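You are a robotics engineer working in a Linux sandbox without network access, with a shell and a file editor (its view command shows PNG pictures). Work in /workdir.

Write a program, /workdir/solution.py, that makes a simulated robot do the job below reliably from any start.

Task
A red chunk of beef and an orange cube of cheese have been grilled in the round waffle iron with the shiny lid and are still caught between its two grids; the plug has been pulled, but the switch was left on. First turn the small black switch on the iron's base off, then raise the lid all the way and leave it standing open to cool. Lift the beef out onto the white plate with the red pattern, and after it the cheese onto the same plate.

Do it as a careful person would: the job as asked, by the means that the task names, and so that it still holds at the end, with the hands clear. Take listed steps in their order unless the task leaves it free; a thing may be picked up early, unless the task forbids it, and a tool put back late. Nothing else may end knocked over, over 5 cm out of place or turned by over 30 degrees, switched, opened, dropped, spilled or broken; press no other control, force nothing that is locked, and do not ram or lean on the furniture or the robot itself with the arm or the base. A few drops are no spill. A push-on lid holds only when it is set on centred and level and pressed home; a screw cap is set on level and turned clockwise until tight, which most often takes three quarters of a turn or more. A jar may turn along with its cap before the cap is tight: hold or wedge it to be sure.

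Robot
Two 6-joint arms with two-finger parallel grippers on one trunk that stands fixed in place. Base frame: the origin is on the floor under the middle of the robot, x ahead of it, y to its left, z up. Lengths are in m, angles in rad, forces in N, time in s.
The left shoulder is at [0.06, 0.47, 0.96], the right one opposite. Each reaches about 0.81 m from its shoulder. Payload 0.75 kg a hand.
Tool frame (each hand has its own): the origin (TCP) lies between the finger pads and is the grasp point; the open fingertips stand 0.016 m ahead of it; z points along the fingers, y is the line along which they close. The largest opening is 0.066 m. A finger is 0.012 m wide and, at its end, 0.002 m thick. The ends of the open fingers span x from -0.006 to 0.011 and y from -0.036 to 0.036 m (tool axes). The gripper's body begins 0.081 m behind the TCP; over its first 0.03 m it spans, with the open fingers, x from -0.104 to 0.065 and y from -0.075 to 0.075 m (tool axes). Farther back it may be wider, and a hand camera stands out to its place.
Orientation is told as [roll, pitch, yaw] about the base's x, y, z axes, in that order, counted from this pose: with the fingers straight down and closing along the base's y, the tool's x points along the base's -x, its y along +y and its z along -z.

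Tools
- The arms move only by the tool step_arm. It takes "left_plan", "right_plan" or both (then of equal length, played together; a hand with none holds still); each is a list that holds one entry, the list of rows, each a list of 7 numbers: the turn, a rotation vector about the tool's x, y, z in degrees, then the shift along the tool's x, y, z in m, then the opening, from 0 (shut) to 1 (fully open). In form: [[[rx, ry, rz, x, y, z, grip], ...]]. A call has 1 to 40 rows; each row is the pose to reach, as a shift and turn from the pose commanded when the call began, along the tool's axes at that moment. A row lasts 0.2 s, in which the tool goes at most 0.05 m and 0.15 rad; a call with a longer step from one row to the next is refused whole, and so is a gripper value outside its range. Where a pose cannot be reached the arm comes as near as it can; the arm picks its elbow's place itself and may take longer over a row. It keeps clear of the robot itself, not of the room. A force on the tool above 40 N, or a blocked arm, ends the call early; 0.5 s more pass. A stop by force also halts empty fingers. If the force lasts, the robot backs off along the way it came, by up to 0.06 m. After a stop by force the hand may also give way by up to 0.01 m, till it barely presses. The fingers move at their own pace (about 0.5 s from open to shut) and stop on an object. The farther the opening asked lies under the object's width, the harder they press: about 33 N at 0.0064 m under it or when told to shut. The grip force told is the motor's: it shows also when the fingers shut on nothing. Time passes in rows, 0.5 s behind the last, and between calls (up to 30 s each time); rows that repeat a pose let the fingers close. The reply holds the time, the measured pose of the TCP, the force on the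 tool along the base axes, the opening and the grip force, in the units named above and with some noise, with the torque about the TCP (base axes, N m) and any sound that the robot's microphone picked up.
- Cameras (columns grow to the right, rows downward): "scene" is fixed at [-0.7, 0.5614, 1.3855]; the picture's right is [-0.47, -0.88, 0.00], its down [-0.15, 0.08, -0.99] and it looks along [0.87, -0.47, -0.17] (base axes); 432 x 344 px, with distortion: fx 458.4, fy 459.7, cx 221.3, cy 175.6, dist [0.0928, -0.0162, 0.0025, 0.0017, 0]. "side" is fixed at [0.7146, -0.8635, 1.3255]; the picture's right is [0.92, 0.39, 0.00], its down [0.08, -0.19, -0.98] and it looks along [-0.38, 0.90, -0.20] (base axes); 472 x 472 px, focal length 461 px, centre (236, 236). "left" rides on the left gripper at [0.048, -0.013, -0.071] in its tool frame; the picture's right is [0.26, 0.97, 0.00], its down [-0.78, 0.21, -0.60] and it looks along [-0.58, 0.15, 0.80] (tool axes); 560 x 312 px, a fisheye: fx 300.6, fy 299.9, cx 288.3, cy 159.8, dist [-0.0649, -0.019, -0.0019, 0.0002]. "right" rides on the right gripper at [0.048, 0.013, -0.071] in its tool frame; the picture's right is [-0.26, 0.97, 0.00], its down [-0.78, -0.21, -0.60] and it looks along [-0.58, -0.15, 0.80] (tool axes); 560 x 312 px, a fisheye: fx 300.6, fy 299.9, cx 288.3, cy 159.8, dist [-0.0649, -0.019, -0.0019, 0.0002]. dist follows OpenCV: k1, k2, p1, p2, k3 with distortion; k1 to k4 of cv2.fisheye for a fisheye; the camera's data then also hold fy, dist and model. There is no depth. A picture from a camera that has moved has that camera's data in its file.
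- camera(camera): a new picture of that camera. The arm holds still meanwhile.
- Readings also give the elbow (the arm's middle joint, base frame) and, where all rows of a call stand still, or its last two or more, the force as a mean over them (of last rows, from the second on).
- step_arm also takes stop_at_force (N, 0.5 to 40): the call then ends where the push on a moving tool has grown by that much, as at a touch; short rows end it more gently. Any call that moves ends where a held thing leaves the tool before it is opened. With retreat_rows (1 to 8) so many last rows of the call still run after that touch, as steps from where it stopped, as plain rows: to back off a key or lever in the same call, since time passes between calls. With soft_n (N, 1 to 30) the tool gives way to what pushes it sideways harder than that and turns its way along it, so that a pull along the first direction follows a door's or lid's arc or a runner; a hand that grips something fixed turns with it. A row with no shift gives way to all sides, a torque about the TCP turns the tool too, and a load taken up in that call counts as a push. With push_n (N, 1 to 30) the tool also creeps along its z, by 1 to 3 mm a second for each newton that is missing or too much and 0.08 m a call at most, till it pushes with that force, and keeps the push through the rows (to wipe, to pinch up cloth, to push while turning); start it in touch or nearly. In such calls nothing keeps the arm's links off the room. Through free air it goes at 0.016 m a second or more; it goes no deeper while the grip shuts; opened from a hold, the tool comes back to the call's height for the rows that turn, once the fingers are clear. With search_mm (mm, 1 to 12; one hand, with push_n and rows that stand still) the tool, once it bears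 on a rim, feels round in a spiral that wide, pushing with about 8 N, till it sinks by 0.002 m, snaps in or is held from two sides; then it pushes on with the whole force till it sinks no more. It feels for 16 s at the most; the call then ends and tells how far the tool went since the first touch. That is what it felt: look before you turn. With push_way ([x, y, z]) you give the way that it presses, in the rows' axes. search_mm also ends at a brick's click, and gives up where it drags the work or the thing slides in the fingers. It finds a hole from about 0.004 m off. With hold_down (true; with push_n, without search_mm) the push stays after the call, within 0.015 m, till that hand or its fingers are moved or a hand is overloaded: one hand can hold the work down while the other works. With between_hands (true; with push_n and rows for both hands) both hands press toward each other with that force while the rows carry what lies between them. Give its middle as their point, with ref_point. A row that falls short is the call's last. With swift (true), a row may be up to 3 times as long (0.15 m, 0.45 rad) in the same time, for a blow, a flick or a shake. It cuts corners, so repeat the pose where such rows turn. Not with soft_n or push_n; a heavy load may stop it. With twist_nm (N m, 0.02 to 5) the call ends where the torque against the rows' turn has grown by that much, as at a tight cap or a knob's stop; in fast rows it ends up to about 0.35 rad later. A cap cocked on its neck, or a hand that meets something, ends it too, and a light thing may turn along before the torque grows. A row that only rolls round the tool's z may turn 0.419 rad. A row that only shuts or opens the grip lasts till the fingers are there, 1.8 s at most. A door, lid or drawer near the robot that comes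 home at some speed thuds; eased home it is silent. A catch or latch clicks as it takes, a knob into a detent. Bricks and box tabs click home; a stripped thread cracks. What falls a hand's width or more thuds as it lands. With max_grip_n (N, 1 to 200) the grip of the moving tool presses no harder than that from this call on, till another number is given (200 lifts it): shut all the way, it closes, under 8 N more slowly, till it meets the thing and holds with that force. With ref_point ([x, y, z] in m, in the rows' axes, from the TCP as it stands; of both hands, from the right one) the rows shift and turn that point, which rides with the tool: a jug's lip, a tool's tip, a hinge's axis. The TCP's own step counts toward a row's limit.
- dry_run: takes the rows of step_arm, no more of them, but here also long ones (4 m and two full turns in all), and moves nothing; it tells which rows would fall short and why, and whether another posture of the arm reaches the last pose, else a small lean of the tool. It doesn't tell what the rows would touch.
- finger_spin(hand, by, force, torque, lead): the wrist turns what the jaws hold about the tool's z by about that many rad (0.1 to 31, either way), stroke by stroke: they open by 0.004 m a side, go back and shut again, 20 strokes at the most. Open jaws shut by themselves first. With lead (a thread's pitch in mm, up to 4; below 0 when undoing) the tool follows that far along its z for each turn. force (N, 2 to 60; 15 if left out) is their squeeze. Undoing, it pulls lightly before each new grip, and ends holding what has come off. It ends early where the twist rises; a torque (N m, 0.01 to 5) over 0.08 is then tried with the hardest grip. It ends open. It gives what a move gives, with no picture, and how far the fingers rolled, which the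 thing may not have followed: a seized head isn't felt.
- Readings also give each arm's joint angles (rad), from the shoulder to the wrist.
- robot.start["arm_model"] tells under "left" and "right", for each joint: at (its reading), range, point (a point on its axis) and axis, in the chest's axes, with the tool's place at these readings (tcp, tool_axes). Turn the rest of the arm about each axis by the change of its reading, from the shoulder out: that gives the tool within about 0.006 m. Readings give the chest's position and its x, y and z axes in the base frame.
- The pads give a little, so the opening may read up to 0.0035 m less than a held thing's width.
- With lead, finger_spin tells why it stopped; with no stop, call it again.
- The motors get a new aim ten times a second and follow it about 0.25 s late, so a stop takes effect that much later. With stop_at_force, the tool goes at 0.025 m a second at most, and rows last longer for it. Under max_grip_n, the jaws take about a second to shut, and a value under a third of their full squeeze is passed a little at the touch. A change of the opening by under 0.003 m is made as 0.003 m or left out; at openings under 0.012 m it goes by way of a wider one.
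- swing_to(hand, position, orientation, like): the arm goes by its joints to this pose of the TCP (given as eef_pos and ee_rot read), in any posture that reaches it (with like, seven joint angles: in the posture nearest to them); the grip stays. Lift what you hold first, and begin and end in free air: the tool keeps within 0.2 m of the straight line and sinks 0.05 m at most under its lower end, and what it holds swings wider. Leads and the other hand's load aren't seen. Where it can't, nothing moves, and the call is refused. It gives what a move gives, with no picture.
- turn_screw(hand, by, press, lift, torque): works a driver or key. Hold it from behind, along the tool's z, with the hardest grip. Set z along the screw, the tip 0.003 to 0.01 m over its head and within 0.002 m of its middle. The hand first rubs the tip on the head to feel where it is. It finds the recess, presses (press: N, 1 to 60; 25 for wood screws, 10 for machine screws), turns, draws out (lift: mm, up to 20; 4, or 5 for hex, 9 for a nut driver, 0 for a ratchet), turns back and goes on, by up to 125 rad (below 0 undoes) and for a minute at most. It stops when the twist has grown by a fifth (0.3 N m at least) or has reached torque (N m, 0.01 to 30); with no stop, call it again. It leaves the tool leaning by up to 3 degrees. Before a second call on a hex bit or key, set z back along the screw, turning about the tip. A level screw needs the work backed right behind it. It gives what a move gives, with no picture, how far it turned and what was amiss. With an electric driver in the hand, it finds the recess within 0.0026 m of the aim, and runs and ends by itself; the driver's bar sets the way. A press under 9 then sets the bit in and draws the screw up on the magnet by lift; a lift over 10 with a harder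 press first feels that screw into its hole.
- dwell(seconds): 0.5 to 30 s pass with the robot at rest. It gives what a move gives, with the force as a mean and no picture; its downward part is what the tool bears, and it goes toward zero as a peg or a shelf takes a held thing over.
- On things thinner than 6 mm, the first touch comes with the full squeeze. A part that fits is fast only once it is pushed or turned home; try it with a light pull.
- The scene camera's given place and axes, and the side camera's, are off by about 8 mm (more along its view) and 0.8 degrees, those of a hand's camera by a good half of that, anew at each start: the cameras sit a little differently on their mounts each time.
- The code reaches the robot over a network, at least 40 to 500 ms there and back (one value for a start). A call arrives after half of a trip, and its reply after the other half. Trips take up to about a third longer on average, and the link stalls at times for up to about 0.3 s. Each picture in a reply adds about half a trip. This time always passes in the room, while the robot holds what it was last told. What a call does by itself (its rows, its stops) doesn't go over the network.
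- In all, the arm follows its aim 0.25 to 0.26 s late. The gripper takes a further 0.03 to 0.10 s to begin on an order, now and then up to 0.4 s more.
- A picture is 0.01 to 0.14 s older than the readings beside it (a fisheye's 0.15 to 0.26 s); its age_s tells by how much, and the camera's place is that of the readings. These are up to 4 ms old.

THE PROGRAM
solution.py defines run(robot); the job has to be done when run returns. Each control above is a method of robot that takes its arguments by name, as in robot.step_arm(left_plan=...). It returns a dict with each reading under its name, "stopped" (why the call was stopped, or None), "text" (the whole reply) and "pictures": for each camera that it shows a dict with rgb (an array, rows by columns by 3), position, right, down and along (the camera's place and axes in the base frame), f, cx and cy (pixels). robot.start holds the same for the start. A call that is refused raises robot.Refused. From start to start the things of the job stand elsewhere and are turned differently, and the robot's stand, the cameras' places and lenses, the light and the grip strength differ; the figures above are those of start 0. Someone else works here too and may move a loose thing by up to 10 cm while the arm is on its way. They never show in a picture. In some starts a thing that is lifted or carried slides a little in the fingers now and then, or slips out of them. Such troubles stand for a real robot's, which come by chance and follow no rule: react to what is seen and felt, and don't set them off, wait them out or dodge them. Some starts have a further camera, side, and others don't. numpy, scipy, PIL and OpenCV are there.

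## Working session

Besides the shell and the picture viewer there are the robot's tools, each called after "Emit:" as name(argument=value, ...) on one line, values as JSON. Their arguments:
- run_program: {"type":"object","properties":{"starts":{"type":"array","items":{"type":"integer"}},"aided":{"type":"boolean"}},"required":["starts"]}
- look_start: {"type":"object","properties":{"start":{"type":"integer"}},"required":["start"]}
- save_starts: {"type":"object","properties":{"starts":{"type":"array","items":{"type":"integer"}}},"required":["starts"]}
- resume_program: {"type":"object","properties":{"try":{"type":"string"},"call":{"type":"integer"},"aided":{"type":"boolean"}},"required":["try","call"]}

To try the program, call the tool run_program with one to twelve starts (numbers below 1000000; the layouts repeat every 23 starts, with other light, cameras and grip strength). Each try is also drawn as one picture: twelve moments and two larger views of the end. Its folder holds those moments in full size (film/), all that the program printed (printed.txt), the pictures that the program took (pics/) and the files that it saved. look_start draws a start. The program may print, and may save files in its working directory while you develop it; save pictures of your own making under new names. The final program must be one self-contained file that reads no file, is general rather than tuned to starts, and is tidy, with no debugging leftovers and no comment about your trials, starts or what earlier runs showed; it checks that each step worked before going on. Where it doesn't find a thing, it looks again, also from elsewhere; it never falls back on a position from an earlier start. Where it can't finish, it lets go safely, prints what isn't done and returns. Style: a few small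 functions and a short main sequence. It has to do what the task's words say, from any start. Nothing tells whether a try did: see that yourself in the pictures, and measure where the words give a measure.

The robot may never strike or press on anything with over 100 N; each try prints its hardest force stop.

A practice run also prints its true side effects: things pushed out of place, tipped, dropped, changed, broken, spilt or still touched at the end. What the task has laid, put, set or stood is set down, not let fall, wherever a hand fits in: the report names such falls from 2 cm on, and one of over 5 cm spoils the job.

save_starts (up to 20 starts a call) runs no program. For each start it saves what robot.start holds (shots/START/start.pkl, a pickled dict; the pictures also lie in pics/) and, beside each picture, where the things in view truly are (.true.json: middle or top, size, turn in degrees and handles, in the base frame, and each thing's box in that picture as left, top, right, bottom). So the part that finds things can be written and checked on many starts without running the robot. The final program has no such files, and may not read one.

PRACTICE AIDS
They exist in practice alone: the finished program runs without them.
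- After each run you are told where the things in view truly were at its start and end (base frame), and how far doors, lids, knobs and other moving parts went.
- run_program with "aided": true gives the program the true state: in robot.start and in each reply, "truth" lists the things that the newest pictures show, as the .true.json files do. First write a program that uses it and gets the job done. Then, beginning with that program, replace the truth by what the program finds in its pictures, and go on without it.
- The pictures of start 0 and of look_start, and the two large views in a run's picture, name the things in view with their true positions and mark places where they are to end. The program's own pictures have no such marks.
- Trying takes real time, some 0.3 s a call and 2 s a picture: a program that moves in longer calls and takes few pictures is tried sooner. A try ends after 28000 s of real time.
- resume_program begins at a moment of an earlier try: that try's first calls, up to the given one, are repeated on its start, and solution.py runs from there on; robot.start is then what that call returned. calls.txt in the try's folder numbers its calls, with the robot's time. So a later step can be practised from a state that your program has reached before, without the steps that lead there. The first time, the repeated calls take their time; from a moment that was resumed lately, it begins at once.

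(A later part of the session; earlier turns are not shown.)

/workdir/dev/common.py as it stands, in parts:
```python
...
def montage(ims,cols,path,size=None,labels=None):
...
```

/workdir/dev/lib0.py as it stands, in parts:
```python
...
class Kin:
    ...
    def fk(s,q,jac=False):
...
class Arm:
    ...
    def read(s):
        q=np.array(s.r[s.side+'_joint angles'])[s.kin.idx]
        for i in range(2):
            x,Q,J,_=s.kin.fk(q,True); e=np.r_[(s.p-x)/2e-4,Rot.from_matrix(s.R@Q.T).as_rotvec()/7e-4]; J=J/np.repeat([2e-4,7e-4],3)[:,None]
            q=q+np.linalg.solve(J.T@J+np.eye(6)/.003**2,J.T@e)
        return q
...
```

Emit:
run_program(starts=[0,2,3,13], aided=true)

```text
start 0: the program ran to its end; ended at 136 s after 97 calls; force stops 0; side effects: none; picture: runs/007_start0/film.png
truly, at the start (base frame, m): waffle iron lid middle [0.597, 0.28, 0.996], turned to 5.4 degrees (shut 0.0, open 100.0); beef chunk middle [0.601, 0.247, 0.965], turned 90.0 degrees; cake plate middle [0.513, 0.002, 0.912], turned 98.0 degrees; cheese cube middle [0.6, 0.312, 0.964], turned 90.0 degrees; kitchen scale tare button middle [0.514, -0.335, 0.919], slid to -0.0 (shut 0.0, open 0.002); waffle iron middle [0.602, 0.28, 0.936], turned -90.0 degrees; kitchen scale middle [0.6, -0.28, 0.909], turned -90.0 degrees
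truly, at the end (base frame, m): waffle iron switch middle [0.486, 0.28, 0.92], turned to -0.0 degrees (shut 0.0, open 50.0); waffle iron lid middle [0.71, 0.28, 1.084], turned to 89.7 degrees (shut 0.0, open 100.0); beef chunk middle [0.485, -0.024, 0.92], turned 47.0 degrees; cake plate middle [0.507, -0.003, 0.912], turned 99.0 degrees; cheese cube middle [0.524, 0.014, 0.919], turned 41.0 degrees; waffle iron middle [0.602, 0.28, 0.936], turned -90.0 degrees; kitchen scale tare button middle [0.514, -0.335, 0.919], slid to -0.0 (shut 0.0, open 0.002); baking right drawer middle [0.648, -0.129, 0.772], slid to 0.0 (shut 0.0, open 0.345); kitchen scale middle [0.6, -0.28, 0.909], turned -90.0 degrees; rolling pin middle [0.81, -0.05, 0.928], turned 92.0 degrees
truly, parts that move: waffle iron lid turns from 0 (shut) to 100 (open) degrees: 5.4 at the start, 4.7 to 100 on the way, 89.7 at the end; kitchen scale tare button slides from 0 (shut) to 2 (open) mm: -0 at the start, -0 to -0 on the way, -0 at the end; baking left drawer slides from 0 (shut) to 345 (open) mm: 0 at the start, 0 to 0 on the way, 0 at the end; waffle iron switch turns from 0 (shut) to 50 (open) degrees: 50 at the start, -0 to 50 on the way, -0 at the end; baking right drawer slides from 0 (shut) to 345 (open) mm: 0 at the start, 0 to 0 on the way, 0 at the end
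closed [-0.25, 0.2, 0.42] ('unreachable', np.float64(0.06648365205370521), array([-0.01934532,  0.2334361 ,  0.52743527,  0.21849588,  2.14911   ,
       -0.63078535]))
closed [-0.05, 0.2, 0.3] ('unreachable', np.float64(0.14459309170493373), array([ 0.05519318,  0.87917079,  0.43491   ,  0.10668172,  2.14911   ,
       -1.37658764]))
closed [-0.12, 0.05, 0.35] ('unreachable', np.float64(0.01449776724442598), array([ 0.36998951, -0.171198  ,  1.72156828, -0.19720942,  0.55959425,
       -3.00433   ]))
lid 89.6 switch -0.0
grasp beef chunk [0.601, 0.247, 0.965] -> [0.6, 0.243, 0.965] 87.0 0
held beef chunk [0.6, 0.243, 0.965] -> [0.576, 0.242, 1.032] 87.0 1
plate beef chunk [0.576, 0.242, 1.032] -> [0.437, 0.04, 1.014] 42.0 1
plate beef chunk [0.437, 0.04, 1.014] -> [0.47, 0.007, 0.962] 41.0 1
place beef chunk [0.47, 0.007, 0.962] -> [0.493, -0.016, 0.92] 41.0 0
grasp cheese cube [0.6, 0.312, 0.964] -> [0.599, 0.306, 0.964] 86.0 0
held cheese cube [0.599, 0.306, 0.964] -> [0.576, 0.308, 1.038] 86.0 0
plate cheese cube [0.576, 0.308, 1.038] -> [0.473, 0.074, 1.017] 41.0 1
plate cheese cube [0.473, 0.074, 1.017] -> [0.503, 0.038, 0.962] 40.0 1
place cheese cube [0.503, 0.038, 0.962] -> [0.528, 0.017, 0.919] 40.0 1
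placed beef chunk [0.49, -0.021, 0.92] -> [0.486, -0.026, 0.92] 45.0 0
placed cake plate [0.512, 0.001, 0.912] -> [0.508, -0.004, 0.912] 98.0 0
placed cheese cube [0.528, 0.017, 0.919] -> [0.525, 0.013, 0.919] 40.0 0

start 2: the program ran to its end; ended at 119 s after 97 calls; force stops 0; side effects: none; picture: runs/007_start2/film.png
truly, at the start (base frame, m): waffle iron switch middle [0.336, -0.17, 0.93], turned to 50.0 degrees (shut 0.0, open 50.0); waffle iron lid middle [0.447, -0.17, 0.996], turned to 5.4 degrees (shut 0.0, open 100.0); cake plate middle [0.41, -0.501, 0.912], turned 146.0 degrees; kitchen scale middle [0.45, -0.73, 0.909], turned -90.0 degrees; kitchen scale tare button middle [0.364, -0.785, 0.919], slid to -0.0 (shut 0.0, open 0.002); waffle iron middle [0.452, -0.17, 0.936], turned -90.0 degrees; rolling pin middle [0.66, -0.5, 0.928], turned 92.0 degrees; baking right drawer middle [0.498, -0.579, 0.772], slid to 0.0 (shut 0.0, open 0.345)
truly, at the end (base frame, m): waffle iron switch middle [0.336, -0.17, 0.92], turned to -0.0 degrees (shut 0.0, open 50.0); waffle iron lid middle [0.578, -0.17, 1.081], turned to 99.9 degrees (shut 0.0, open 100.0); beef chunk middle [0.407, -0.535, 0.92], turned 90.0 degrees; cake plate middle [0.409, -0.503, 0.912], turned 146.0 degrees; cheese cube middle [0.411, -0.479, 0.919], turned 85.0 degrees; kitchen scale middle [0.45, -0.73, 0.909], turned -90.0 degrees; kitchen scale tare button middle [0.364, -0.785, 0.919], slid to -0.0 (shut 0.0, open 0.002); baking right drawer middle [0.498, -0.579, 0.772], slid to 0.0 (shut 0.0, open 0.345); waffle iron middle [0.452, -0.17, 0.936], turned -90.0 degrees; rolling pin middle [0.66, -0.5, 0.928], turned 92.0 degrees
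truly, parts that move: waffle iron switch turns from 0 (shut) to 50 (open) degrees: 50 at the start, -0 to 50 on the way, -0 at the end; waffle iron lid turns from 0 (shut) to 100 (open) degrees: 5.4 at the start, 4.9 to 99.9 on the way, 99.9 at the end; kitchen scale tare button slides from 0 (shut) to 2 (open) mm: -0 at the start, -0 to -0 on the way, -0 at the end; baking right drawer slides from 0 (shut) to 345 (open) mm: 0 at the start, 0 to 0 on the way, 0 at the end; baking left drawer slides from 0 (shut) to 345 (open) mm: 0 at the start, 0 to 0 on the way, 0 at the end; baking dresser left door turns from 0 (shut) to 105 (open) degrees: 0 at the start, 0 to 0 on the way, 0 at the end
closed [-0.25, 0.2, 0.42] ('unreachable', np.float64(0.005406635679573829), array([ 0.51520852, -0.27157561,  1.17607999,  0.16560431,  2.14911   ,
       -0.15707643]))
closed [-0.2, -0.02, 0.28] ('unreachable', np.float64(0.0023232328627590874), array([ 1.17691371,  0.41016451,  1.00970926, -0.67781569,  2.14911   ,
       -0.32790765]))
closed [-0.24, -0.08, 0.2] ('unreachable', np.float64(0.024005359233634227), array([ 1.2835975 ,  0.62298298,  0.95628199, -0.74790723,  2.14911   ,
        0.13530439]))
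lid 99.6 switch -0.0
held beef chunk [0.451, -0.201, 0.965] -> [0.43, -0.2, 1.038] 91.0 0
plate beef chunk [0.43, -0.2, 1.038] -> [0.325, -0.517, 1.028] 86.0 1
plate beef chunk [0.325, -0.517, 1.028] -> [0.375, -0.524, 0.964] 86.0 1
place beef chunk [0.375, -0.524, 0.964] -> [0.406, -0.524, 0.921] 87.0 1
held cheese cube [0.451, -0.136, 0.964] -> [0.43, -0.133, 1.031] 90.0 1
plate cheese cube [0.43, -0.133, 1.031] -> [0.331, -0.47, 1.027] 85.0 1
plate cheese cube [0.331, -0.47, 1.027] -> [0.379, -0.477, 0.963] 85.0 2
place beef chunk [0.405, -0.523, 0.92] -> [0.406, -0.528, 0.92] 87.0 0
place cheese cube [0.379, -0.477, 0.963] -> [0.411, -0.477, 0.923] 85.0 1
placed beef chunk [0.406, -0.528, 0.92] -> [0.407, -0.534, 0.92] 90.0 0
placed cheese cube [0.411, -0.477, 0.923] -> [0.411, -0.479, 0.919] 85.0 0

start 3: the program ran to its end; ended at 117 s after 97 calls; force stops 0; side effects: none; picture: runs/007_start3/film.png
truly, at the start (base frame, m): waffle iron switch middle [0.286, 0.18, 0.93], turned to 50.0 degrees (shut 0.0, open 50.0); waffle iron lid middle [0.397, 0.18, 0.996], turned to 5.4 degrees (shut 0.0, open 100.0); beef chunk middle [0.401, 0.147, 0.965], turned 90.0 degrees; cake plate middle [0.395, -0.085, 0.912], turned 177.0 degrees; cheese cube middle [0.4, 0.212, 0.964], turned 90.0 degrees; kitchen scale tare button middle [0.314, -0.435, 0.919], slid to -0.0 (shut 0.0, open 0.002); kitchen scale middle [0.4, -0.38, 0.909], turned -90.0 degrees; waffle iron plug middle [0.53, 0.35, 0.921], turned 90.0 degrees; waffle iron middle [0.402, 0.18, 0.936], turned -90.0 degrees; thyme tin middle [0.656, -0.415, 1.391], turned -90.0 degrees; baking left drawer middle [0.448, 0.329, 0.772], slid to 0.0 (shut 0.0, open 0.345); sage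 tin middle [0.657, -0.339, 1.391], turned -97.0 degrees; sifter crank middle [0.73, 0.565, 1.067], turned to 0.0 degrees (shut 0.0, open 360.0)
truly, at the end (base frame, m): waffle iron switch middle [0.286, 0.182, 0.92], turned to -0.0 degrees (shut 0.0, open 50.0); waffle iron lid middle [0.527, 0.18, 1.081], turned to 99.5 degrees (shut 0.0, open 100.0); beef chunk middle [0.36, -0.106, 0.92], turned 31.0 degrees; cake plate middle [0.387, -0.09, 0.912], turned 177.0 degrees; cheese cube middle [0.408, -0.074, 0.919], turned 28.0 degrees; waffle iron middle [0.401, 0.181, 0.936], turned -91.0 degrees; kitchen scale tare button middle [0.314, -0.435, 0.919], slid to -0.0 (shut 0.0, open 0.002); kitchen scale middle [0.4, -0.38, 0.909], turned -90.0 degrees; rolling pin middle [0.61, -0.15, 0.928], turned 92.0 degrees; waffle iron cord middle [0.609, 0.235, 0.911]; baking right drawer middle [0.448, -0.229, 0.772], slid to 0.0 (shut 0.0, open 0.345); waffle iron plug middle [0.53, 0.35, 0.921], turned 90.0 degrees; baking left drawer middle [0.448, 0.329, 0.772], slid to 0.0 (shut 0.0, open 0.345); thyme tin middle [0.656, -0.415, 1.391], turned -90.0 degrees; sage tin middle [0.657, -0.339, 1.391], turned -97.0 degrees
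truly, parts that move: waffle iron switch turns from 0 (shut) to 50 (open) degrees: 50 at the start, -0 to 50 on the way, -0 at the end; waffle iron lid turns from 0 (shut) to 100 (open) degrees: 5.4 at the start, 4.9 to 99.5 on the way, 99.5 at the end; kitchen scale tare button slides from 0 (shut) to 2 (open) mm: -0 at the start, -0 to -0 on the way, -0 at the end; baking left drawer slides from 0 (shut) to 345 (open) mm: 0 at the start, 0 to 0 on the way, 0 at the end; sifter crank turns from 0 (shut) to 360 (open) degrees: 0 at the start, 0 to 0 on the way, 0 at the end; baking right drawer slides from 0 (shut) to 345 (open) mm: 0 at the start, 0 to 0 on the way, 0 at the end
closed [-0.25, 0.2, 0.42] ('unreachable', np.float64(0.00975211187274264), array([ 0.60986713, -0.41236652,  1.2893342 ,  0.15946355,  2.14911   ,
       -0.06326175]))
closed [-0.2, -0.02, 0.28] ('unreachable', np.float64(0.005104289313369241), array([ 1.27199244,  0.29956426,  1.17946434, -0.61464437,  2.14911   ,
       -0.19419628]))
closed [-0.24, -0.08, 0.2] ('unreachable', np.float64(0.025820528784483886), array([ 1.37345095,  0.52689486,  1.12017043, -0.65553939,  2.14911   ,
        0.2782643 ]))
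lid 99.2 switch -0.0
grasp beef chunk [0.4, 0.148, 0.965] -> [0.399, 0.142, 0.965] 85.0 0
held beef chunk [0.399, 0.142, 0.965] -> [0.375, 0.144, 1.032] 85.0 2
plate beef chunk [0.375, 0.144, 1.032] -> [0.33, -0.027, 1.013] 27.0 3
plate beef chunk [0.33, -0.027, 1.013] -> [0.355, -0.07, 0.959] 26.0 2
place beef chunk [0.355, -0.07, 0.959] -> [0.372, -0.097, 0.92] 26.0 0
grasp cheese cube [0.4, 0.213, 0.964] -> [0.399, 0.207, 0.964] 84.0 0
held cheese cube [0.399, 0.207, 0.964] -> [0.377, 0.21, 1.038] 85.0 0
plate cheese cube [0.377, 0.21, 1.038] -> [0.371, 0.001, 1.012] 26.0 3
plate cheese cube [0.371, 0.001, 1.012] -> [0.395, -0.044, 0.959] 26.0 2
place beef chunk [0.371, -0.095, 0.92] -> [0.369, -0.101, 0.92] 24.0 0
place cheese cube [0.395, -0.044, 0.959] -> [0.412, -0.071, 0.919] 26.0 1
placed beef chunk [0.369, -0.101, 0.92] -> [0.362, -0.107, 0.92] 26.0 0
placed cake plate [0.393, -0.085, 0.912] -> [0.387, -0.09, 0.912] 176.0 0
placed cheese cube [0.412, -0.071, 0.919] -> [0.408, -0.075, 0.919] 28.0 0

start 13: the program ran to its end; ended at 127 s after 97 calls; force stops 0; side effects: none; picture: runs/007_start13/film.png
truly, at the start (base frame, m): waffle iron switch middle [0.436, -0.37, 0.93], turned to 50.0 degrees (shut 0.0, open 50.0); waffle iron lid middle [0.547, -0.37, 0.996], turned to 5.4 degrees (shut 0.0, open 100.0); cake plate middle [0.536, -0.667, 0.912], turned 140.0 degrees; waffle iron middle [0.552, -0.37, 0.936], turned -90.0 degrees
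truly, at the end (base frame, m): waffle iron switch middle [0.435, -0.37, 0.927], turned to 30.8 degrees (shut 0.0, open 50.0); waffle iron lid middle [0.66, -0.37, 1.084], turned to 90.0 degrees (shut 0.0, open 100.0); beef chunk middle [0.522, -0.701, 0.92], turned 68.0 degrees; cake plate middle [0.534, -0.673, 0.912], turned 139.0 degrees; cheese cube middle [0.542, -0.649, 0.919], turned 66.0 degrees; waffle iron middle [0.552, -0.37, 0.936], turned -90.0 degrees; kitchen scale middle [0.55, -0.93, 0.909], turned -90.0 degrees; baking right drawer middle [0.598, -0.779, 0.772], slid to 0.0 (shut 0.0, open 0.345); rolling pin middle [0.76, -0.7, 0.928], turned 92.0 degrees
truly, parts that move: waffle iron switch turns from 0 (shut) to 50 (open) degrees: 50 at the start, 30.8 to 50 on the way, 30.8 at the end; waffle iron lid turns from 0 (shut) to 100 (open) degrees: 5.4 at the start, 4.8 to 99.4 on the way, 90 at the end; baking left drawer slides from 0 (shut) to 345 (open) mm: 0 at the start, 0 to 0 on the way, 0 at the end; baking right drawer slides from 0 (shut) to 345 (open) mm: 0 at the start, 0 to 0 on the way, 0 at the end; baking dresser left door turns from 0 (shut) to 105 (open) degrees: 0 at the start, 0 to 0 on the way, 0 at the end; kitchen scale tare button slides from 0 (shut) to 2 (open) mm: -0 at the start, -0 to -0 on the way, -0 at the end
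closed [-0.25, 0.2, 0.42] ('unreachable', np.float64(0.05363570222239358), array([-0.32401274,  0.04905979,  0.80473035,  0.19166888,  2.14911   ,
       -0.96446168]))
closed [-0.05, 0.2, 0.3] ('unreachable', np.float64(0.02419497414981182), array([-0.12994141,  0.59474416,  0.43491   ,  0.06632967,  2.14911   ,
       -1.60765147]))
closed [-0.12, 0.05, 0.35] ('unreachable', np.float64(0.11537365914169857), array([ 0.09470351, -0.40028738,  1.92853301,  0.23592413,  0.58756607,
       -3.00433   ]))
lid 89.9 switch 30.9
held beef chunk [0.55, -0.405, 0.965] -> [0.529, -0.4, 1.041] 89.0 0
plate beef chunk [0.529, -0.4, 1.041] -> [0.452, -0.66, 1.024] 66.0 1
plate beef chunk [0.452, -0.66, 1.024] -> [0.498, -0.682, 0.968] 65.0 1
place beef chunk [0.498, -0.682, 0.968] -> [0.527, -0.692, 0.921] 66.0 1
grasp cheese cube [0.55, -0.338, 0.964] -> [0.549, -0.344, 0.964] 87.0 0
held cheese cube [0.549, -0.344, 0.964] -> [0.525, -0.336, 1.039] 88.0 1
plate cheese cube [0.525, -0.336, 1.039] -> [0.468, -0.615, 1.024] 65.0 1
plate cheese cube [0.468, -0.615, 1.024] -> [0.514, -0.638, 0.967] 65.0 0
place beef chunk [0.526, -0.692, 0.92] -> [0.525, -0.696, 0.92] 66.0 0
place cheese cube [0.514, -0.638, 0.967] -> [0.542, -0.647, 0.924] 65.0 1
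placed beef chunk [0.525, -0.696, 0.92] -> [0.523, -0.701, 0.92] 67.0 0
placed cake plate [0.535, -0.668, 0.912] -> [0.534, -0.673, 0.912] 139.0 0
placed cheese cube [0.542, -0.647, 0.924] -> [0.542, -0.648, 0.919] 66.0 0
```

```bash
cd /workdir/dev
python3 - <<'E'
from common import *
ims=[]
for s in (0,13):
    L=pickle.load(open(f'../runs/007_start{s}/log.pkl','rb'))
    for t,r in L:
        if t=='look' and r['what'] in('lid','switch'):
            T={t['name']:t for t in r['truth']}
            print(s,r['what'],T.get('waffle iron lid',{}).get('now'),T.get('waffle iron lid',{}).get('handles'),T.get('waffle iron switch',{}).get('now'),r['reading'][r['side']+'_eef_pos'],r['width'],r['q'].round(2))
    K=[r['pictures'][r['side']]['rgb'][::-1,::-1] for t,r in L if t=='look' and r['what'] in('lid','switch')]
    ims+=[K[i] for i in ([4,5,6] if s==0 else [0,1,5])]
montage([np.uint8(255*(i/255.)**.6) for i in ims],3,'m1.png')
E
```

```text
0 switch 5.4 [[0.469, 0.28, 1.005]] 50.0 [0.4699, 0.2831, 0.956] 0.0 [ 0.57  0.01  2.24 -1.63  0.33  0.29]
0 switch 4.8 [[0.468, 0.28, 1.003]] -0.0 [0.4734, 0.2815, 0.9337] 0.0 [ 0.57  0.08  2.27 -1.95  0.36  0.64]
0 lid 4.8 [[0.468, 0.28, 1.003]] -0.0 [0.4702, 0.278, 1.0064] 0.0142 [ 0.63  0.01  2.38 -2.46  0.76  1.16]
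0 lid 48.7 [[0.551, 0.28, 1.158]] None [0.5559, 0.2791, 1.1571] 0.0145 [ 0.47 -0.04  1.85 -1.75  0.28  0.24]
0 lid 100.0 [[0.749, 0.28, 1.208]] None [0.7531, 0.2783, 1.2032] 0.0157 [ 0.29  0.68  0.61 -0.17  0.46 -1.39]
0 lid 99.7 [[0.748, 0.28, 1.208]] None [0.7553, 0.2809, 1.2006] 0.0365 [ 0.29  0.69  0.59 -0.17  0.48 -1.38]
0 lid 92.4 [[0.718, 0.28, 1.212]] None [0.71, 0.2879, 1.2016] 0.0368 [ 0.3   0.44  1.01 -0.28  0.33 -1.27]
0 lid 89.6 [[0.706, 0.28, 1.212]] None [0.6482, 0.3038, 1.2214] 0.0658 [ 0.31  0.19  1.32 -0.38  0.27 -1.15]
13 switch 5.4 [[0.419, -0.37, 1.005]] 50.0 [0.419, -0.3704, 0.9573] 0.0 [ 0.4  -0.25  2.52 -1.81  0.25  0.42]
13 switch 4.8 [[0.418, -0.37, 1.003]] 37.0 [0.428, -0.3721, 0.9421] 0.0 [ 0.39 -0.17  2.54 -2.28  0.33  0.9 ]
13 lid 5.0 [[0.418, -0.37, 1.004]] 30.9 [0.4203, -0.3712, 1.0067] 0.0136 [ 0.45 -0.25  2.67 -2.62  0.74  1.24]
13 lid 48.7 [[0.501, -0.37, 1.158]] 30.9 [0.5076, -0.3714, 1.1563] 0.0129 [ 0.3  -0.28  2.1  -1.86  0.21  0.37]
13 lid 99.3 [[0.696, -0.37, 1.208]] 30.9 [0.7033, -0.3659, 1.2031] 0.0147 [ 0.17  0.34  1.18 -0.19  0.24 -1.33]
13 lid 99.4 [[0.696, -0.37, 1.208]] 30.9 [0.7046, -0.3667, 1.2017] 0.0367 [ 0.17  0.34  1.17 -0.18  0.24 -1.36]
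13 lid 92.4 [[0.668, -0.37, 1.212]] 30.9 [0.6602, -0.3695, 1.1996] 0.0367 [ 0.18  0.18  1.4  -0.27  0.2  -1.27]
13 lid 89.9 [[0.658, -0.37, 1.212]] 30.9 [0.5967, -0.3785, 1.2219] 0.0658 [ 0.19 -0.04  1.62 -0.31  0.19 -1.24]
```

View /workdir/dev/m1.png

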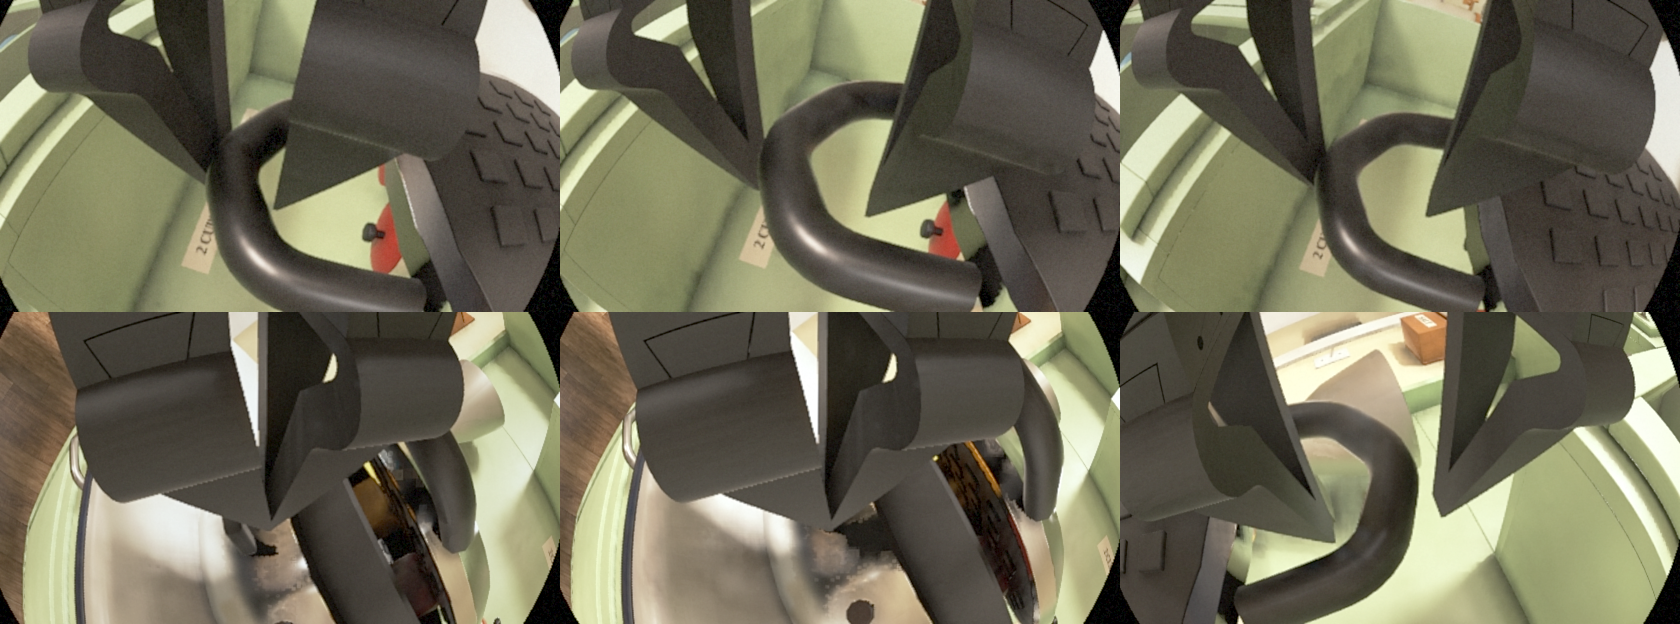

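```bash
cd /workdir/dev; cat > lagfit.py <<'E'
from common import *
exec(open('lib0.py').read())
np.set_printoptions(linewidth=200,suppress=True)
def grav(kin,q):
    x,R,J,P=kin.fk(q,True); A=J[3:].T
    pts=[(P[1]+P[2])/2,(P[2]+P[4])/2,P[4]*.5+x*.5]; ms=[.8,.7,.9]; last=[1,3,5]
    return np.array([sum(m*np.cross(p-P[i],[0,0,-9.81])@A[i] for p,m,l in zip(pts,ms,last) if l>=i) for i in range(6)])
for s in (0,2,3,13):
    L=pickle.load(open(f'../runs/007_start{s}/log.pkl','rb')); st=L[0][1]; rows=[]
    for k,(t,r) in enumerate(L):
        if t in('swing','move') and k+1<len(L):
            side=r['side']; kin=Kin(st,side); J=kin.fk(r['q'],True)[2]
            tau=J.T@np.r_[r[side+'_force'],r[side+'_moment']]; what=L[k+1][1].get('what')
            rows.append((r['q']-r['qc'],r['way'],tau,grav(kin,r['q']),what in('closed','open','food','plate','plateview','after','held','preswitch','prelid') and r['q'][2]>.7))
            if what=='switch': print('   switch',(rows[-1][0]*1000).round(),r['way'].round(),tau.round(2),r[side+'_force'])
    dq,way,tau,g,free=map(np.array,zip(*rows))
    print(s,side)
    for i in range(6):
        m=free&(np.abs(way[:,i])==1)
        A=np.c_[dq[m,i],np.ones(m.sum()),g[m,i]]; k=np.linalg.lstsq(A,tau[m,i],rcond=None)[0]
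        B=np.c_[np.ones(m.sum()),g[m,i],-way[m,i],-way[m,i]*np.abs(g[m,i])]; c=np.linalg.lstsq(B,dq[m,i]*1000,rcond=None)[0]
        print('  j',i,'tau~dq,1,g',k.round(2),'| lag: 1,g,band,band*g',c.round(1),'rms',np.std(B@c-dq[m,i]*1000).round(1),'g',g[m,i].min().round(1),g[m,i].max().round(1))
E
python3 lagfit.py
```

```text
   switch [ 2. -6. 13. -9.  8.  6.] [-1.  1. -1.  1. -1. -1.] [-0.24  0.    3.92  0.43  0.58 -0.08] [-12.0, 5.5, 0.1]
   switch [  4. -17. -13.   5.   8. -14.] [-1.  1.  1. -1.  1.  1.] [ 0.07 -4.66 -3.53 -0.41  0.8   0.04] [-0.7, 0.5, 10.7]
0 left
  j 0 tau~dq,1,g [24.77  0.01  0.  ] | lag: 1,g,band,band*g [0.9 0.  2.1 0. ] rms 1.8 g 0.0 0.0
  j 1 tau~dq,1,g [37.21 -3.6   0.64] | lag: 1,g,band,band*g [-2.9  2.8 11.3  1.1] rms 3.9 g 3.4 7.9
  j 2 tau~dq,1,g [306.51  15.86  -4.01] | lag: 1,g,band,band*g [-34.5   9.2 -19.3   7.2] rms 6.2 g 3.3 4.2
  j 3 tau~dq,1,g [-3.46 -0.09  0.31] | lag: 1,g,band,band*g [ -7.9  17.    8.9 -21.6] rms 7.7 g -0.3 0.6
  j 4 tau~dq,1,g [-6.98  1.21 -0.49] | lag: 1,g,band,band*g [ 2.2  1.6  6.9 -3.5] rms 4.4 g -0.7 0.6
  j 5 tau~dq,1,g [ 0.3   0.01 39.81] | lag: 1,g,band,band*g [    1.4 34901.9     5.4  3850.8] rms 5.9 g -0.0 0.0
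   switch [ 0. -4. 10. -3. 10. -5.] [-1.  1. -1. -1. -1. -1.] [-0.81 -0.8   2.17  0.66  1.24  0.07] [-5.4, -8.0, 2.4]
   switch [ -0. -13.  -9.  -6.  10. -13.] [-1.  1.  1. -1. -1.  1.] [ 1.02 -4.5  -3.58 -0.92  0.52  0.  ] [-2.7, 0.4, 12.1]
2 right
  j 0 tau~dq,1,g [39.91 -0.06  0.  ] | lag: 1,g,band,band*g [2.7 0.  3.9 0. ] rms 3.7 g 0.0 0.0
  j 1 tau~dq,1,g [37.97 -0.9   0.24] | lag: 1,g,band,band*g [-3.1  3.6 10.2  1.5] rms 2.2 g 0.7 6.9
  j 2 tau~dq,1,g [402.09  -2.08   0.79] | lag: 1,g,band,band*g [36.3 -9.9 32.7 -6.6] rms 3.1 g 2.9 4.2
  j 3 tau~dq,1,g [-10.8   -0.03  -0.79] | lag: 1,g,band,band*g [-5.3 -4.6  2.8  9.9] rms 5.0 g -0.3 0.6
  j 4 tau~dq,1,g [24.08  0.55 -1.47] | lag: 1,g,band,band*g [  2.9  11.8   7.4 -17.3] rms 4.2 g -0.6 0.4
  j 5 tau~dq,1,g [   3.41    0.   -233.36] | lag: 1,g,band,band*g [    2.2 21444.2     3.6   673.6] rms 4.0 g -0.0 0.0
   switch [ 6. -2. 14. -6. 14.  6.] [-1.  1. -1. -1. -1. -1.] [-1.38 -0.06  3.56  1.21  1.53  0.13] [-4.4, 11.1, 0.4]
   switch [  1. -15.  -7. -12.  10. -12.] [-1.  1.  1. -1. -1.  1.] [ 1.33 -3.84 -4.18 -1.27  0.69 -0.02] [-3.2, -3.2, 11.5]
3 left
  j 0 tau~dq,1,g [4.59 0.1  0.  ] | lag: 1,g,band,band*g [3.8 0.  3.4 0. ] rms 4.1 g 0.0 0.0
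  j 1 tau~dq,1,g [63.52 -1.76  0.37] | lag: 1,g,band,band*g [-6.   4.   5.2  2.6] rms 2.6 g 2.6 7.9
  j 2 tau~dq,1,g [398.83  -2.87   0.58] | lag: 1,g,band,band*g [13.1 -2.5  3.9  1.4] rms 2.7 g 2.7 4.2
  j 3 tau~dq,1,g [-12.83  -0.15  -0.6 ] | lag: 1,g,band,band*g [-11.2   7.7   6.2  -4.3] rms 4.2 g -0.2 0.6
  j 4 tau~dq,1,g [-23.81   0.14   2.78] | lag: 1,g,band,band*g [ 1.5  6.6  5.8 -2.7] rms 3.1 g -0.6 0.6
  j 5 tau~dq,1,g [ -1.19   0.02 -37.47] | lag: 1,g,band,band*g [    2.8 10957.2     5.9 -1677.8] rms 4.1 g -0.0 0.0
   switch [  2. -10.  13.   2.   3.  -7.] [-1.  1. -1. -1. -1.  1.] [ 0.14  0.09  3.87  0.43 -0.07  0.07] [-12.5, -2.1, -0.4]
   switch [ -6. -34. -22.   1.  -1. -19.] [-1.  1.  1. -1.  1.  1.] [-0.64 -6.49 -7.5  -0.57  2.52  0.06] [4.5, -1.0, 17.5]
13 right
  j 0 tau~dq,1,g [80.57  0.19  0.  ] | lag: 1,g,band,band*g [0.3 0.  2.8 0. ] rms 3.3 g 0.0 0.0
  j 1 tau~dq,1,g [56.44 -2.7   0.49] | lag: 1,g,band,band*g [ 1.6  2.  10.9  1.4] rms 1.3 g 1.7 6.4
  j 2 tau~dq,1,g [439.13  13.22  -3.43] | lag: 1,g,band,band*g [-11.6   3.1  -7.3   4.3] rms 2.3 g 3.2 4.0
  j 3 tau~dq,1,g [ 3.82 -0.06 -0.65] | lag: 1,g,band,band*g [ -1.1 -28.5   0.6  30.8] rms 4.8 g -0.3 0.6
  j 4 tau~dq,1,g [47.97  0.04 -2.35] | lag: 1,g,band,band*g [ 2.1  5.3  5.9 -1.2] rms 2.9 g -0.7 0.3
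  j 5 tau~dq,1,g [ 1.    0.01 49.75] | lag: 1,g,band,band*g [     0.  -61238.8      2.6  65576.8] rms 3.6 g -0.0 0.0
```

```bash
cd /workdir; ls; ls dev runs; cat dev/lib0.py
```

```text
dev
pics
runs
shots
solution.py
start0
dev:
ba.py
ba1.py
common.py
e1.py
e2.py
e3.py
e4.py
e5.py
lagfit.py
last.sh
lib0.py
m1.png
m2.png
m3.png
ov1.py
show.py

runs:
003_start1
004_start1
005_start1
006_start1
007_start0
007_start13
007_start2
007_start3
import pickle, numpy as np, cv2
from scipy.spatial.transform import Rotation as Rot
R0=np.diag([-1.,1,-1])
def rot_of(rpy): return Rot.from_euler('xyz',rpy).as_matrix()@R0
def rpy_of(R): return Rot.from_matrix(R@R0).as_euler('xyz')
def aim(yaw,dip,roll=0):
    """tool pointing along heading yaw, dip below horizontal (deg), camera underneath at roll 0"""
    return Rot.from_euler('yz',[dip-90,yaw],degrees=True).as_matrix()@R0@Rot.from_euler('z',roll,degrees=True).as_matrix()
class Kin:
    def __init__(s,start,side):
        m=start['arm_model'][side]; s.idx=[0,1,3,4,5,6]
        s.at=np.array(m['at'])[s.idx]; s.ax=np.array(m['axis'])[s.idx]; s.ax/=np.linalg.norm(s.ax,axis=1)[:,None]
        s.pt=np.array(m['point'])[s.idx]+start['chest position']; s.rng=np.array(m['range'])[s.idx]
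        s.tcp=np.array(m['tcp'])+start['chest position']; s.R=Rot.from_matrix(np.array(m['tool_axes']).T).as_matrix()
    def fk(s,q,jac=False):
        R=np.eye(3); t=np.zeros(3); A=[];P=[]
        for a,p,d in zip(s.ax,s.pt,q-s.at):
            A.append(R@a); P.append(R@p+t)
            Q=cv2.Rodrigues(a*d)[0]; t=t+R@(p-Q@p); R=R@Q
        x=R@s.tcp+t
        if not jac: return x,R@s.R
        A=np.array(A);P=np.array(P)
        return x,R@s.R,np.vstack([np.cross(A,x-P).T,A.T]),P
    def ik(s,p,R,q):
        q=np.array(q,float)
        for i in range(100):
            x,Q,J,_=s.fk(q,True); e=np.r_[p-x,0.2*Rot.from_matrix(R@Q.T).as_rotvec()]; J[3:]*=0.2
            if np.linalg.norm(e)<2e-4: break
            d=J.T@np.linalg.solve(J@J.T+1e-4*np.eye(6),e); d*=min(1,0.3/np.abs(d).max())
            q=np.clip(q+d,s.rng[:,0]+[.05,.05,.40,.05,.05,.05],s.rng[:,1]-.05)
        return q,np.linalg.norm(e)
LOG=[]; VERBOSE=False
class Arm:
    def __init__(s,robot,side):
        s.robot=robot; s.side=side; s.r=robot.start; s.grip=min(1,s.r[side+'_width']/0.066)
        s.kin=Kin(pickle.load(open('/workdir/shots/0/start.pkl','rb')) if 'arm_model' not in robot.start else robot.start,side)
        sg=1
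        s.lag=np.c_[[0,.017,.007,0,0,0],[.003,.017,.009,.003,.004,.0035]]   # bias, band
        s.cov=np.array([np.diag([.005**2,(.3*b)**2]) for b in s.lag[:,1]])
        s.q=s.read(); s.qc=s.q.copy(); s.way=np.zeros(6)
    p=property(lambda s:np.array(s.r[s.side+'_eef_pos']))
    R=property(lambda s:rot_of(s.r[s.side+'_ee_rot']))
    F=property(lambda s:np.array(s.r[s.side+'_force']))
    def read(s):
        q=np.array(s.r[s.side+'_joint angles'])[s.kin.idx]
        for i in range(2):
            x,Q,J,_=s.kin.fk(q,True); e=np.r_[(s.p-x)/2e-4,Rot.from_matrix(s.R@Q.T).as_rotvec()/7e-4]; J=J/np.repeat([2e-4,7e-4],3)[:,None]
            q=q+np.linalg.solve(J.T@J+np.eye(6)/.003**2,J.T@e)
        return q
    def note(s,tag,r,want=None):
        if s.side+'_eef_pos' in r: s.r=r
        s.q=s.read(); LOG.append((tag,dict(r,side=s.side,q=s.q,qc=s.qc,way=s.way,width=s.r[s.side+'_width'],reading={k:v for k,v in s.r.items() if k.startswith(s.side)})))
        if tag!='look' and (VERBOSE or r.get('stopped')): print(tag,s.p.round(3),'' if want is None else 'err %s'%((s.p-want)*1000).round(1),'F',s.F.round(0),'w',s.r[s.side+'_width'],s.r[s.side+'_gripper_force'],'q',s.q.round(2),'dq',((s.q-s.qc)*1000).round(),r.get('stopped') or '',[l for l in r['text'].split('\n') if 'sound' in l or 'hear' in l] or '')
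        return r
    def run(s,Q,tag='move',learn=True,**kw):
        prev=s.q; way=s.way.copy(); cmd=[s.qc]; ways=[way]
        for q in Q:
            way=np.clip(way+(q-prev)/.002,-1,1); prev=q
            c=q-s.lag[:,0]+s.lag[:,1]*way; b=cmd[-1]
            (x0,Ra),(x1,Rb)=s.kin.fk(b),s.kin.fk(c)
            n=int(np.ceil(max(np.linalg.norm(x1-x0)/.042,Rot.from_matrix(Ra.T@Rb).magnitude()/.125,np.abs(c-b).max()/.18,1e-3)))
            cmd+=[b+(c-b)*k/n for k in range(1,n+1)]; ways+=[way]*n
        q0=s.q
        for k in range(1,len(cmd),40):
            p0,Ra=s.kin.fk(s.qc); rows=[]
            for q in cmd[k:k+40]:
                x,R=s.kin.fk(q); rows.append([*map(float,Rot.from_matrix(Ra.T@R).as_rotvec(degrees=True)),*map(float,Ra.T@(x-p0)),s.grip])
            r=s.robot.step_arm(**{s.side+'_plan':[rows]},**kw); s.qc=cmd[k:k+40][-1]; s.way=ways[k:k+40][-1]
            s.note(tag,r,s.kin.fk(Q[-1])[0])
            if r['stopped']: s.qc=s.q-s.lag[:,0]; s.way=np.zeros(6); return r
        if learn:
            Ji=np.linalg.pinv(s.kin.fk(s.q,True)[2]); var=.0015**2+(Ji**2)@np.repeat([.0004,.001],3)**2
            for i in range(6):
                s.cov[i]+=np.diag([(.001+.01*np.abs(s.q-q0).max())**2,(.0003+.003*np.abs(s.q-q0).max())**2])
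                if abs(way[i])==1:
                    h=np.array([1,-way[i]]); K=s.cov[i]@h/(h@s.cov[i]@h+var[i])
                    s.lag[i]+=K*(s.q[i]-s.qc[i]-h@s.lag[i]); s.cov[i]-=np.outer(K,h@s.cov[i])
        return r
    def swing(s,p,R,seed=None,**kw):
        q,e=s.kin.ik(np.array(p),R,s.q if seed is None else seed); assert e<1e-3,('unreachable',e,q)
        d=q-s.q; n=2
        while True:
            Q=[s.q+d*k/n for k in range(n+1)]; P=[s.kin.fk(x) for x in Q]
            if max(np.linalg.norm(a[0]-b[0]) for a,b in zip(P,P[1:]))<.03 and max(Rot.from_matrix(a[1].T@b[1]).magnitude() for a,b in zip(P,P[1:]))<.1 and np.abs(d).max()/n<.15: break
            n+=1
        return s.run(Q[1:],tag='swing',**kw)
    def path(s,poses,step=0.02,turn=0.08,**kw):
        pp,RR=s.kin.fk(s.q); q=s.q; Q=[]
        for p,R in poses:
            p=np.array(p); w=Rot.from_matrix(RR.T@R).as_rotvec()
            n=int(max(1,np.ceil(np.linalg.norm(p-pp)/step),np.ceil(np.linalg.norm(w)/turn)))
            for k in range(1,n+1):
                q,e=s.kin.ik(pp+(p-pp)*k/n,RR@Rot.from_rotvec(w*k/n).as_matrix(),q); Q.append(q)
                if e>1e-3: print('short',e)
            pp,RR=p,R
        return s.run(Q,**kw)
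    def go(s,p,R=None,**kw): return s.path([(p,s.R if R is None else R)],**kw)
    def setgrip(s,g,**kw):
        s.grip=g; return s.note('grip',s.robot.step_arm(**{s.side+'_plan':[[[0,0,0,0,0,0,g]]]},**kw))
    def look(s,cam=None): return s.note('look',s.robot.camera(camera=cam or s.side))
def lookpose(side,cam,target,roll=0):
    """tool pose which puts the hand camera at cam looking to target"""
    sg=1 if side=='left' else -1
    c=np.array([0.048,-0.013*sg,-0.071]); al=np.array([-0.577,0.153*sg,0.802]); al/=np.linalg.norm(al)
    d=np.array(target)-cam; d/=np.linalg.norm(d)
    yaw=np.degrees(np.arctan2(d[1],d[0])); dip=np.degrees(np.arcsin(-d[2]))
    R=aim(yaw,dip+35*np.cos(np.radians(roll)),roll)
    R=Rot.align_vectors([d],[R@al])[0].as_matrix()@R
    return np.array(cam)-R@c,R
def save(): pickle.dump(LOG,open('log.pkl','wb'))
def things(r): return {t['name']:t for t in r.get('truth',[])}

def barpose(yaw,dip,sg):
    z=aim(yaw,dip)[:,2]; y=np.cross([0,1,0],z); y/=np.linalg.norm(y)
    if y@aim(yaw,dip,90*sg)[:,1]<0: y=-y
    return np.c_[np.cross(y,z),y,z]
```

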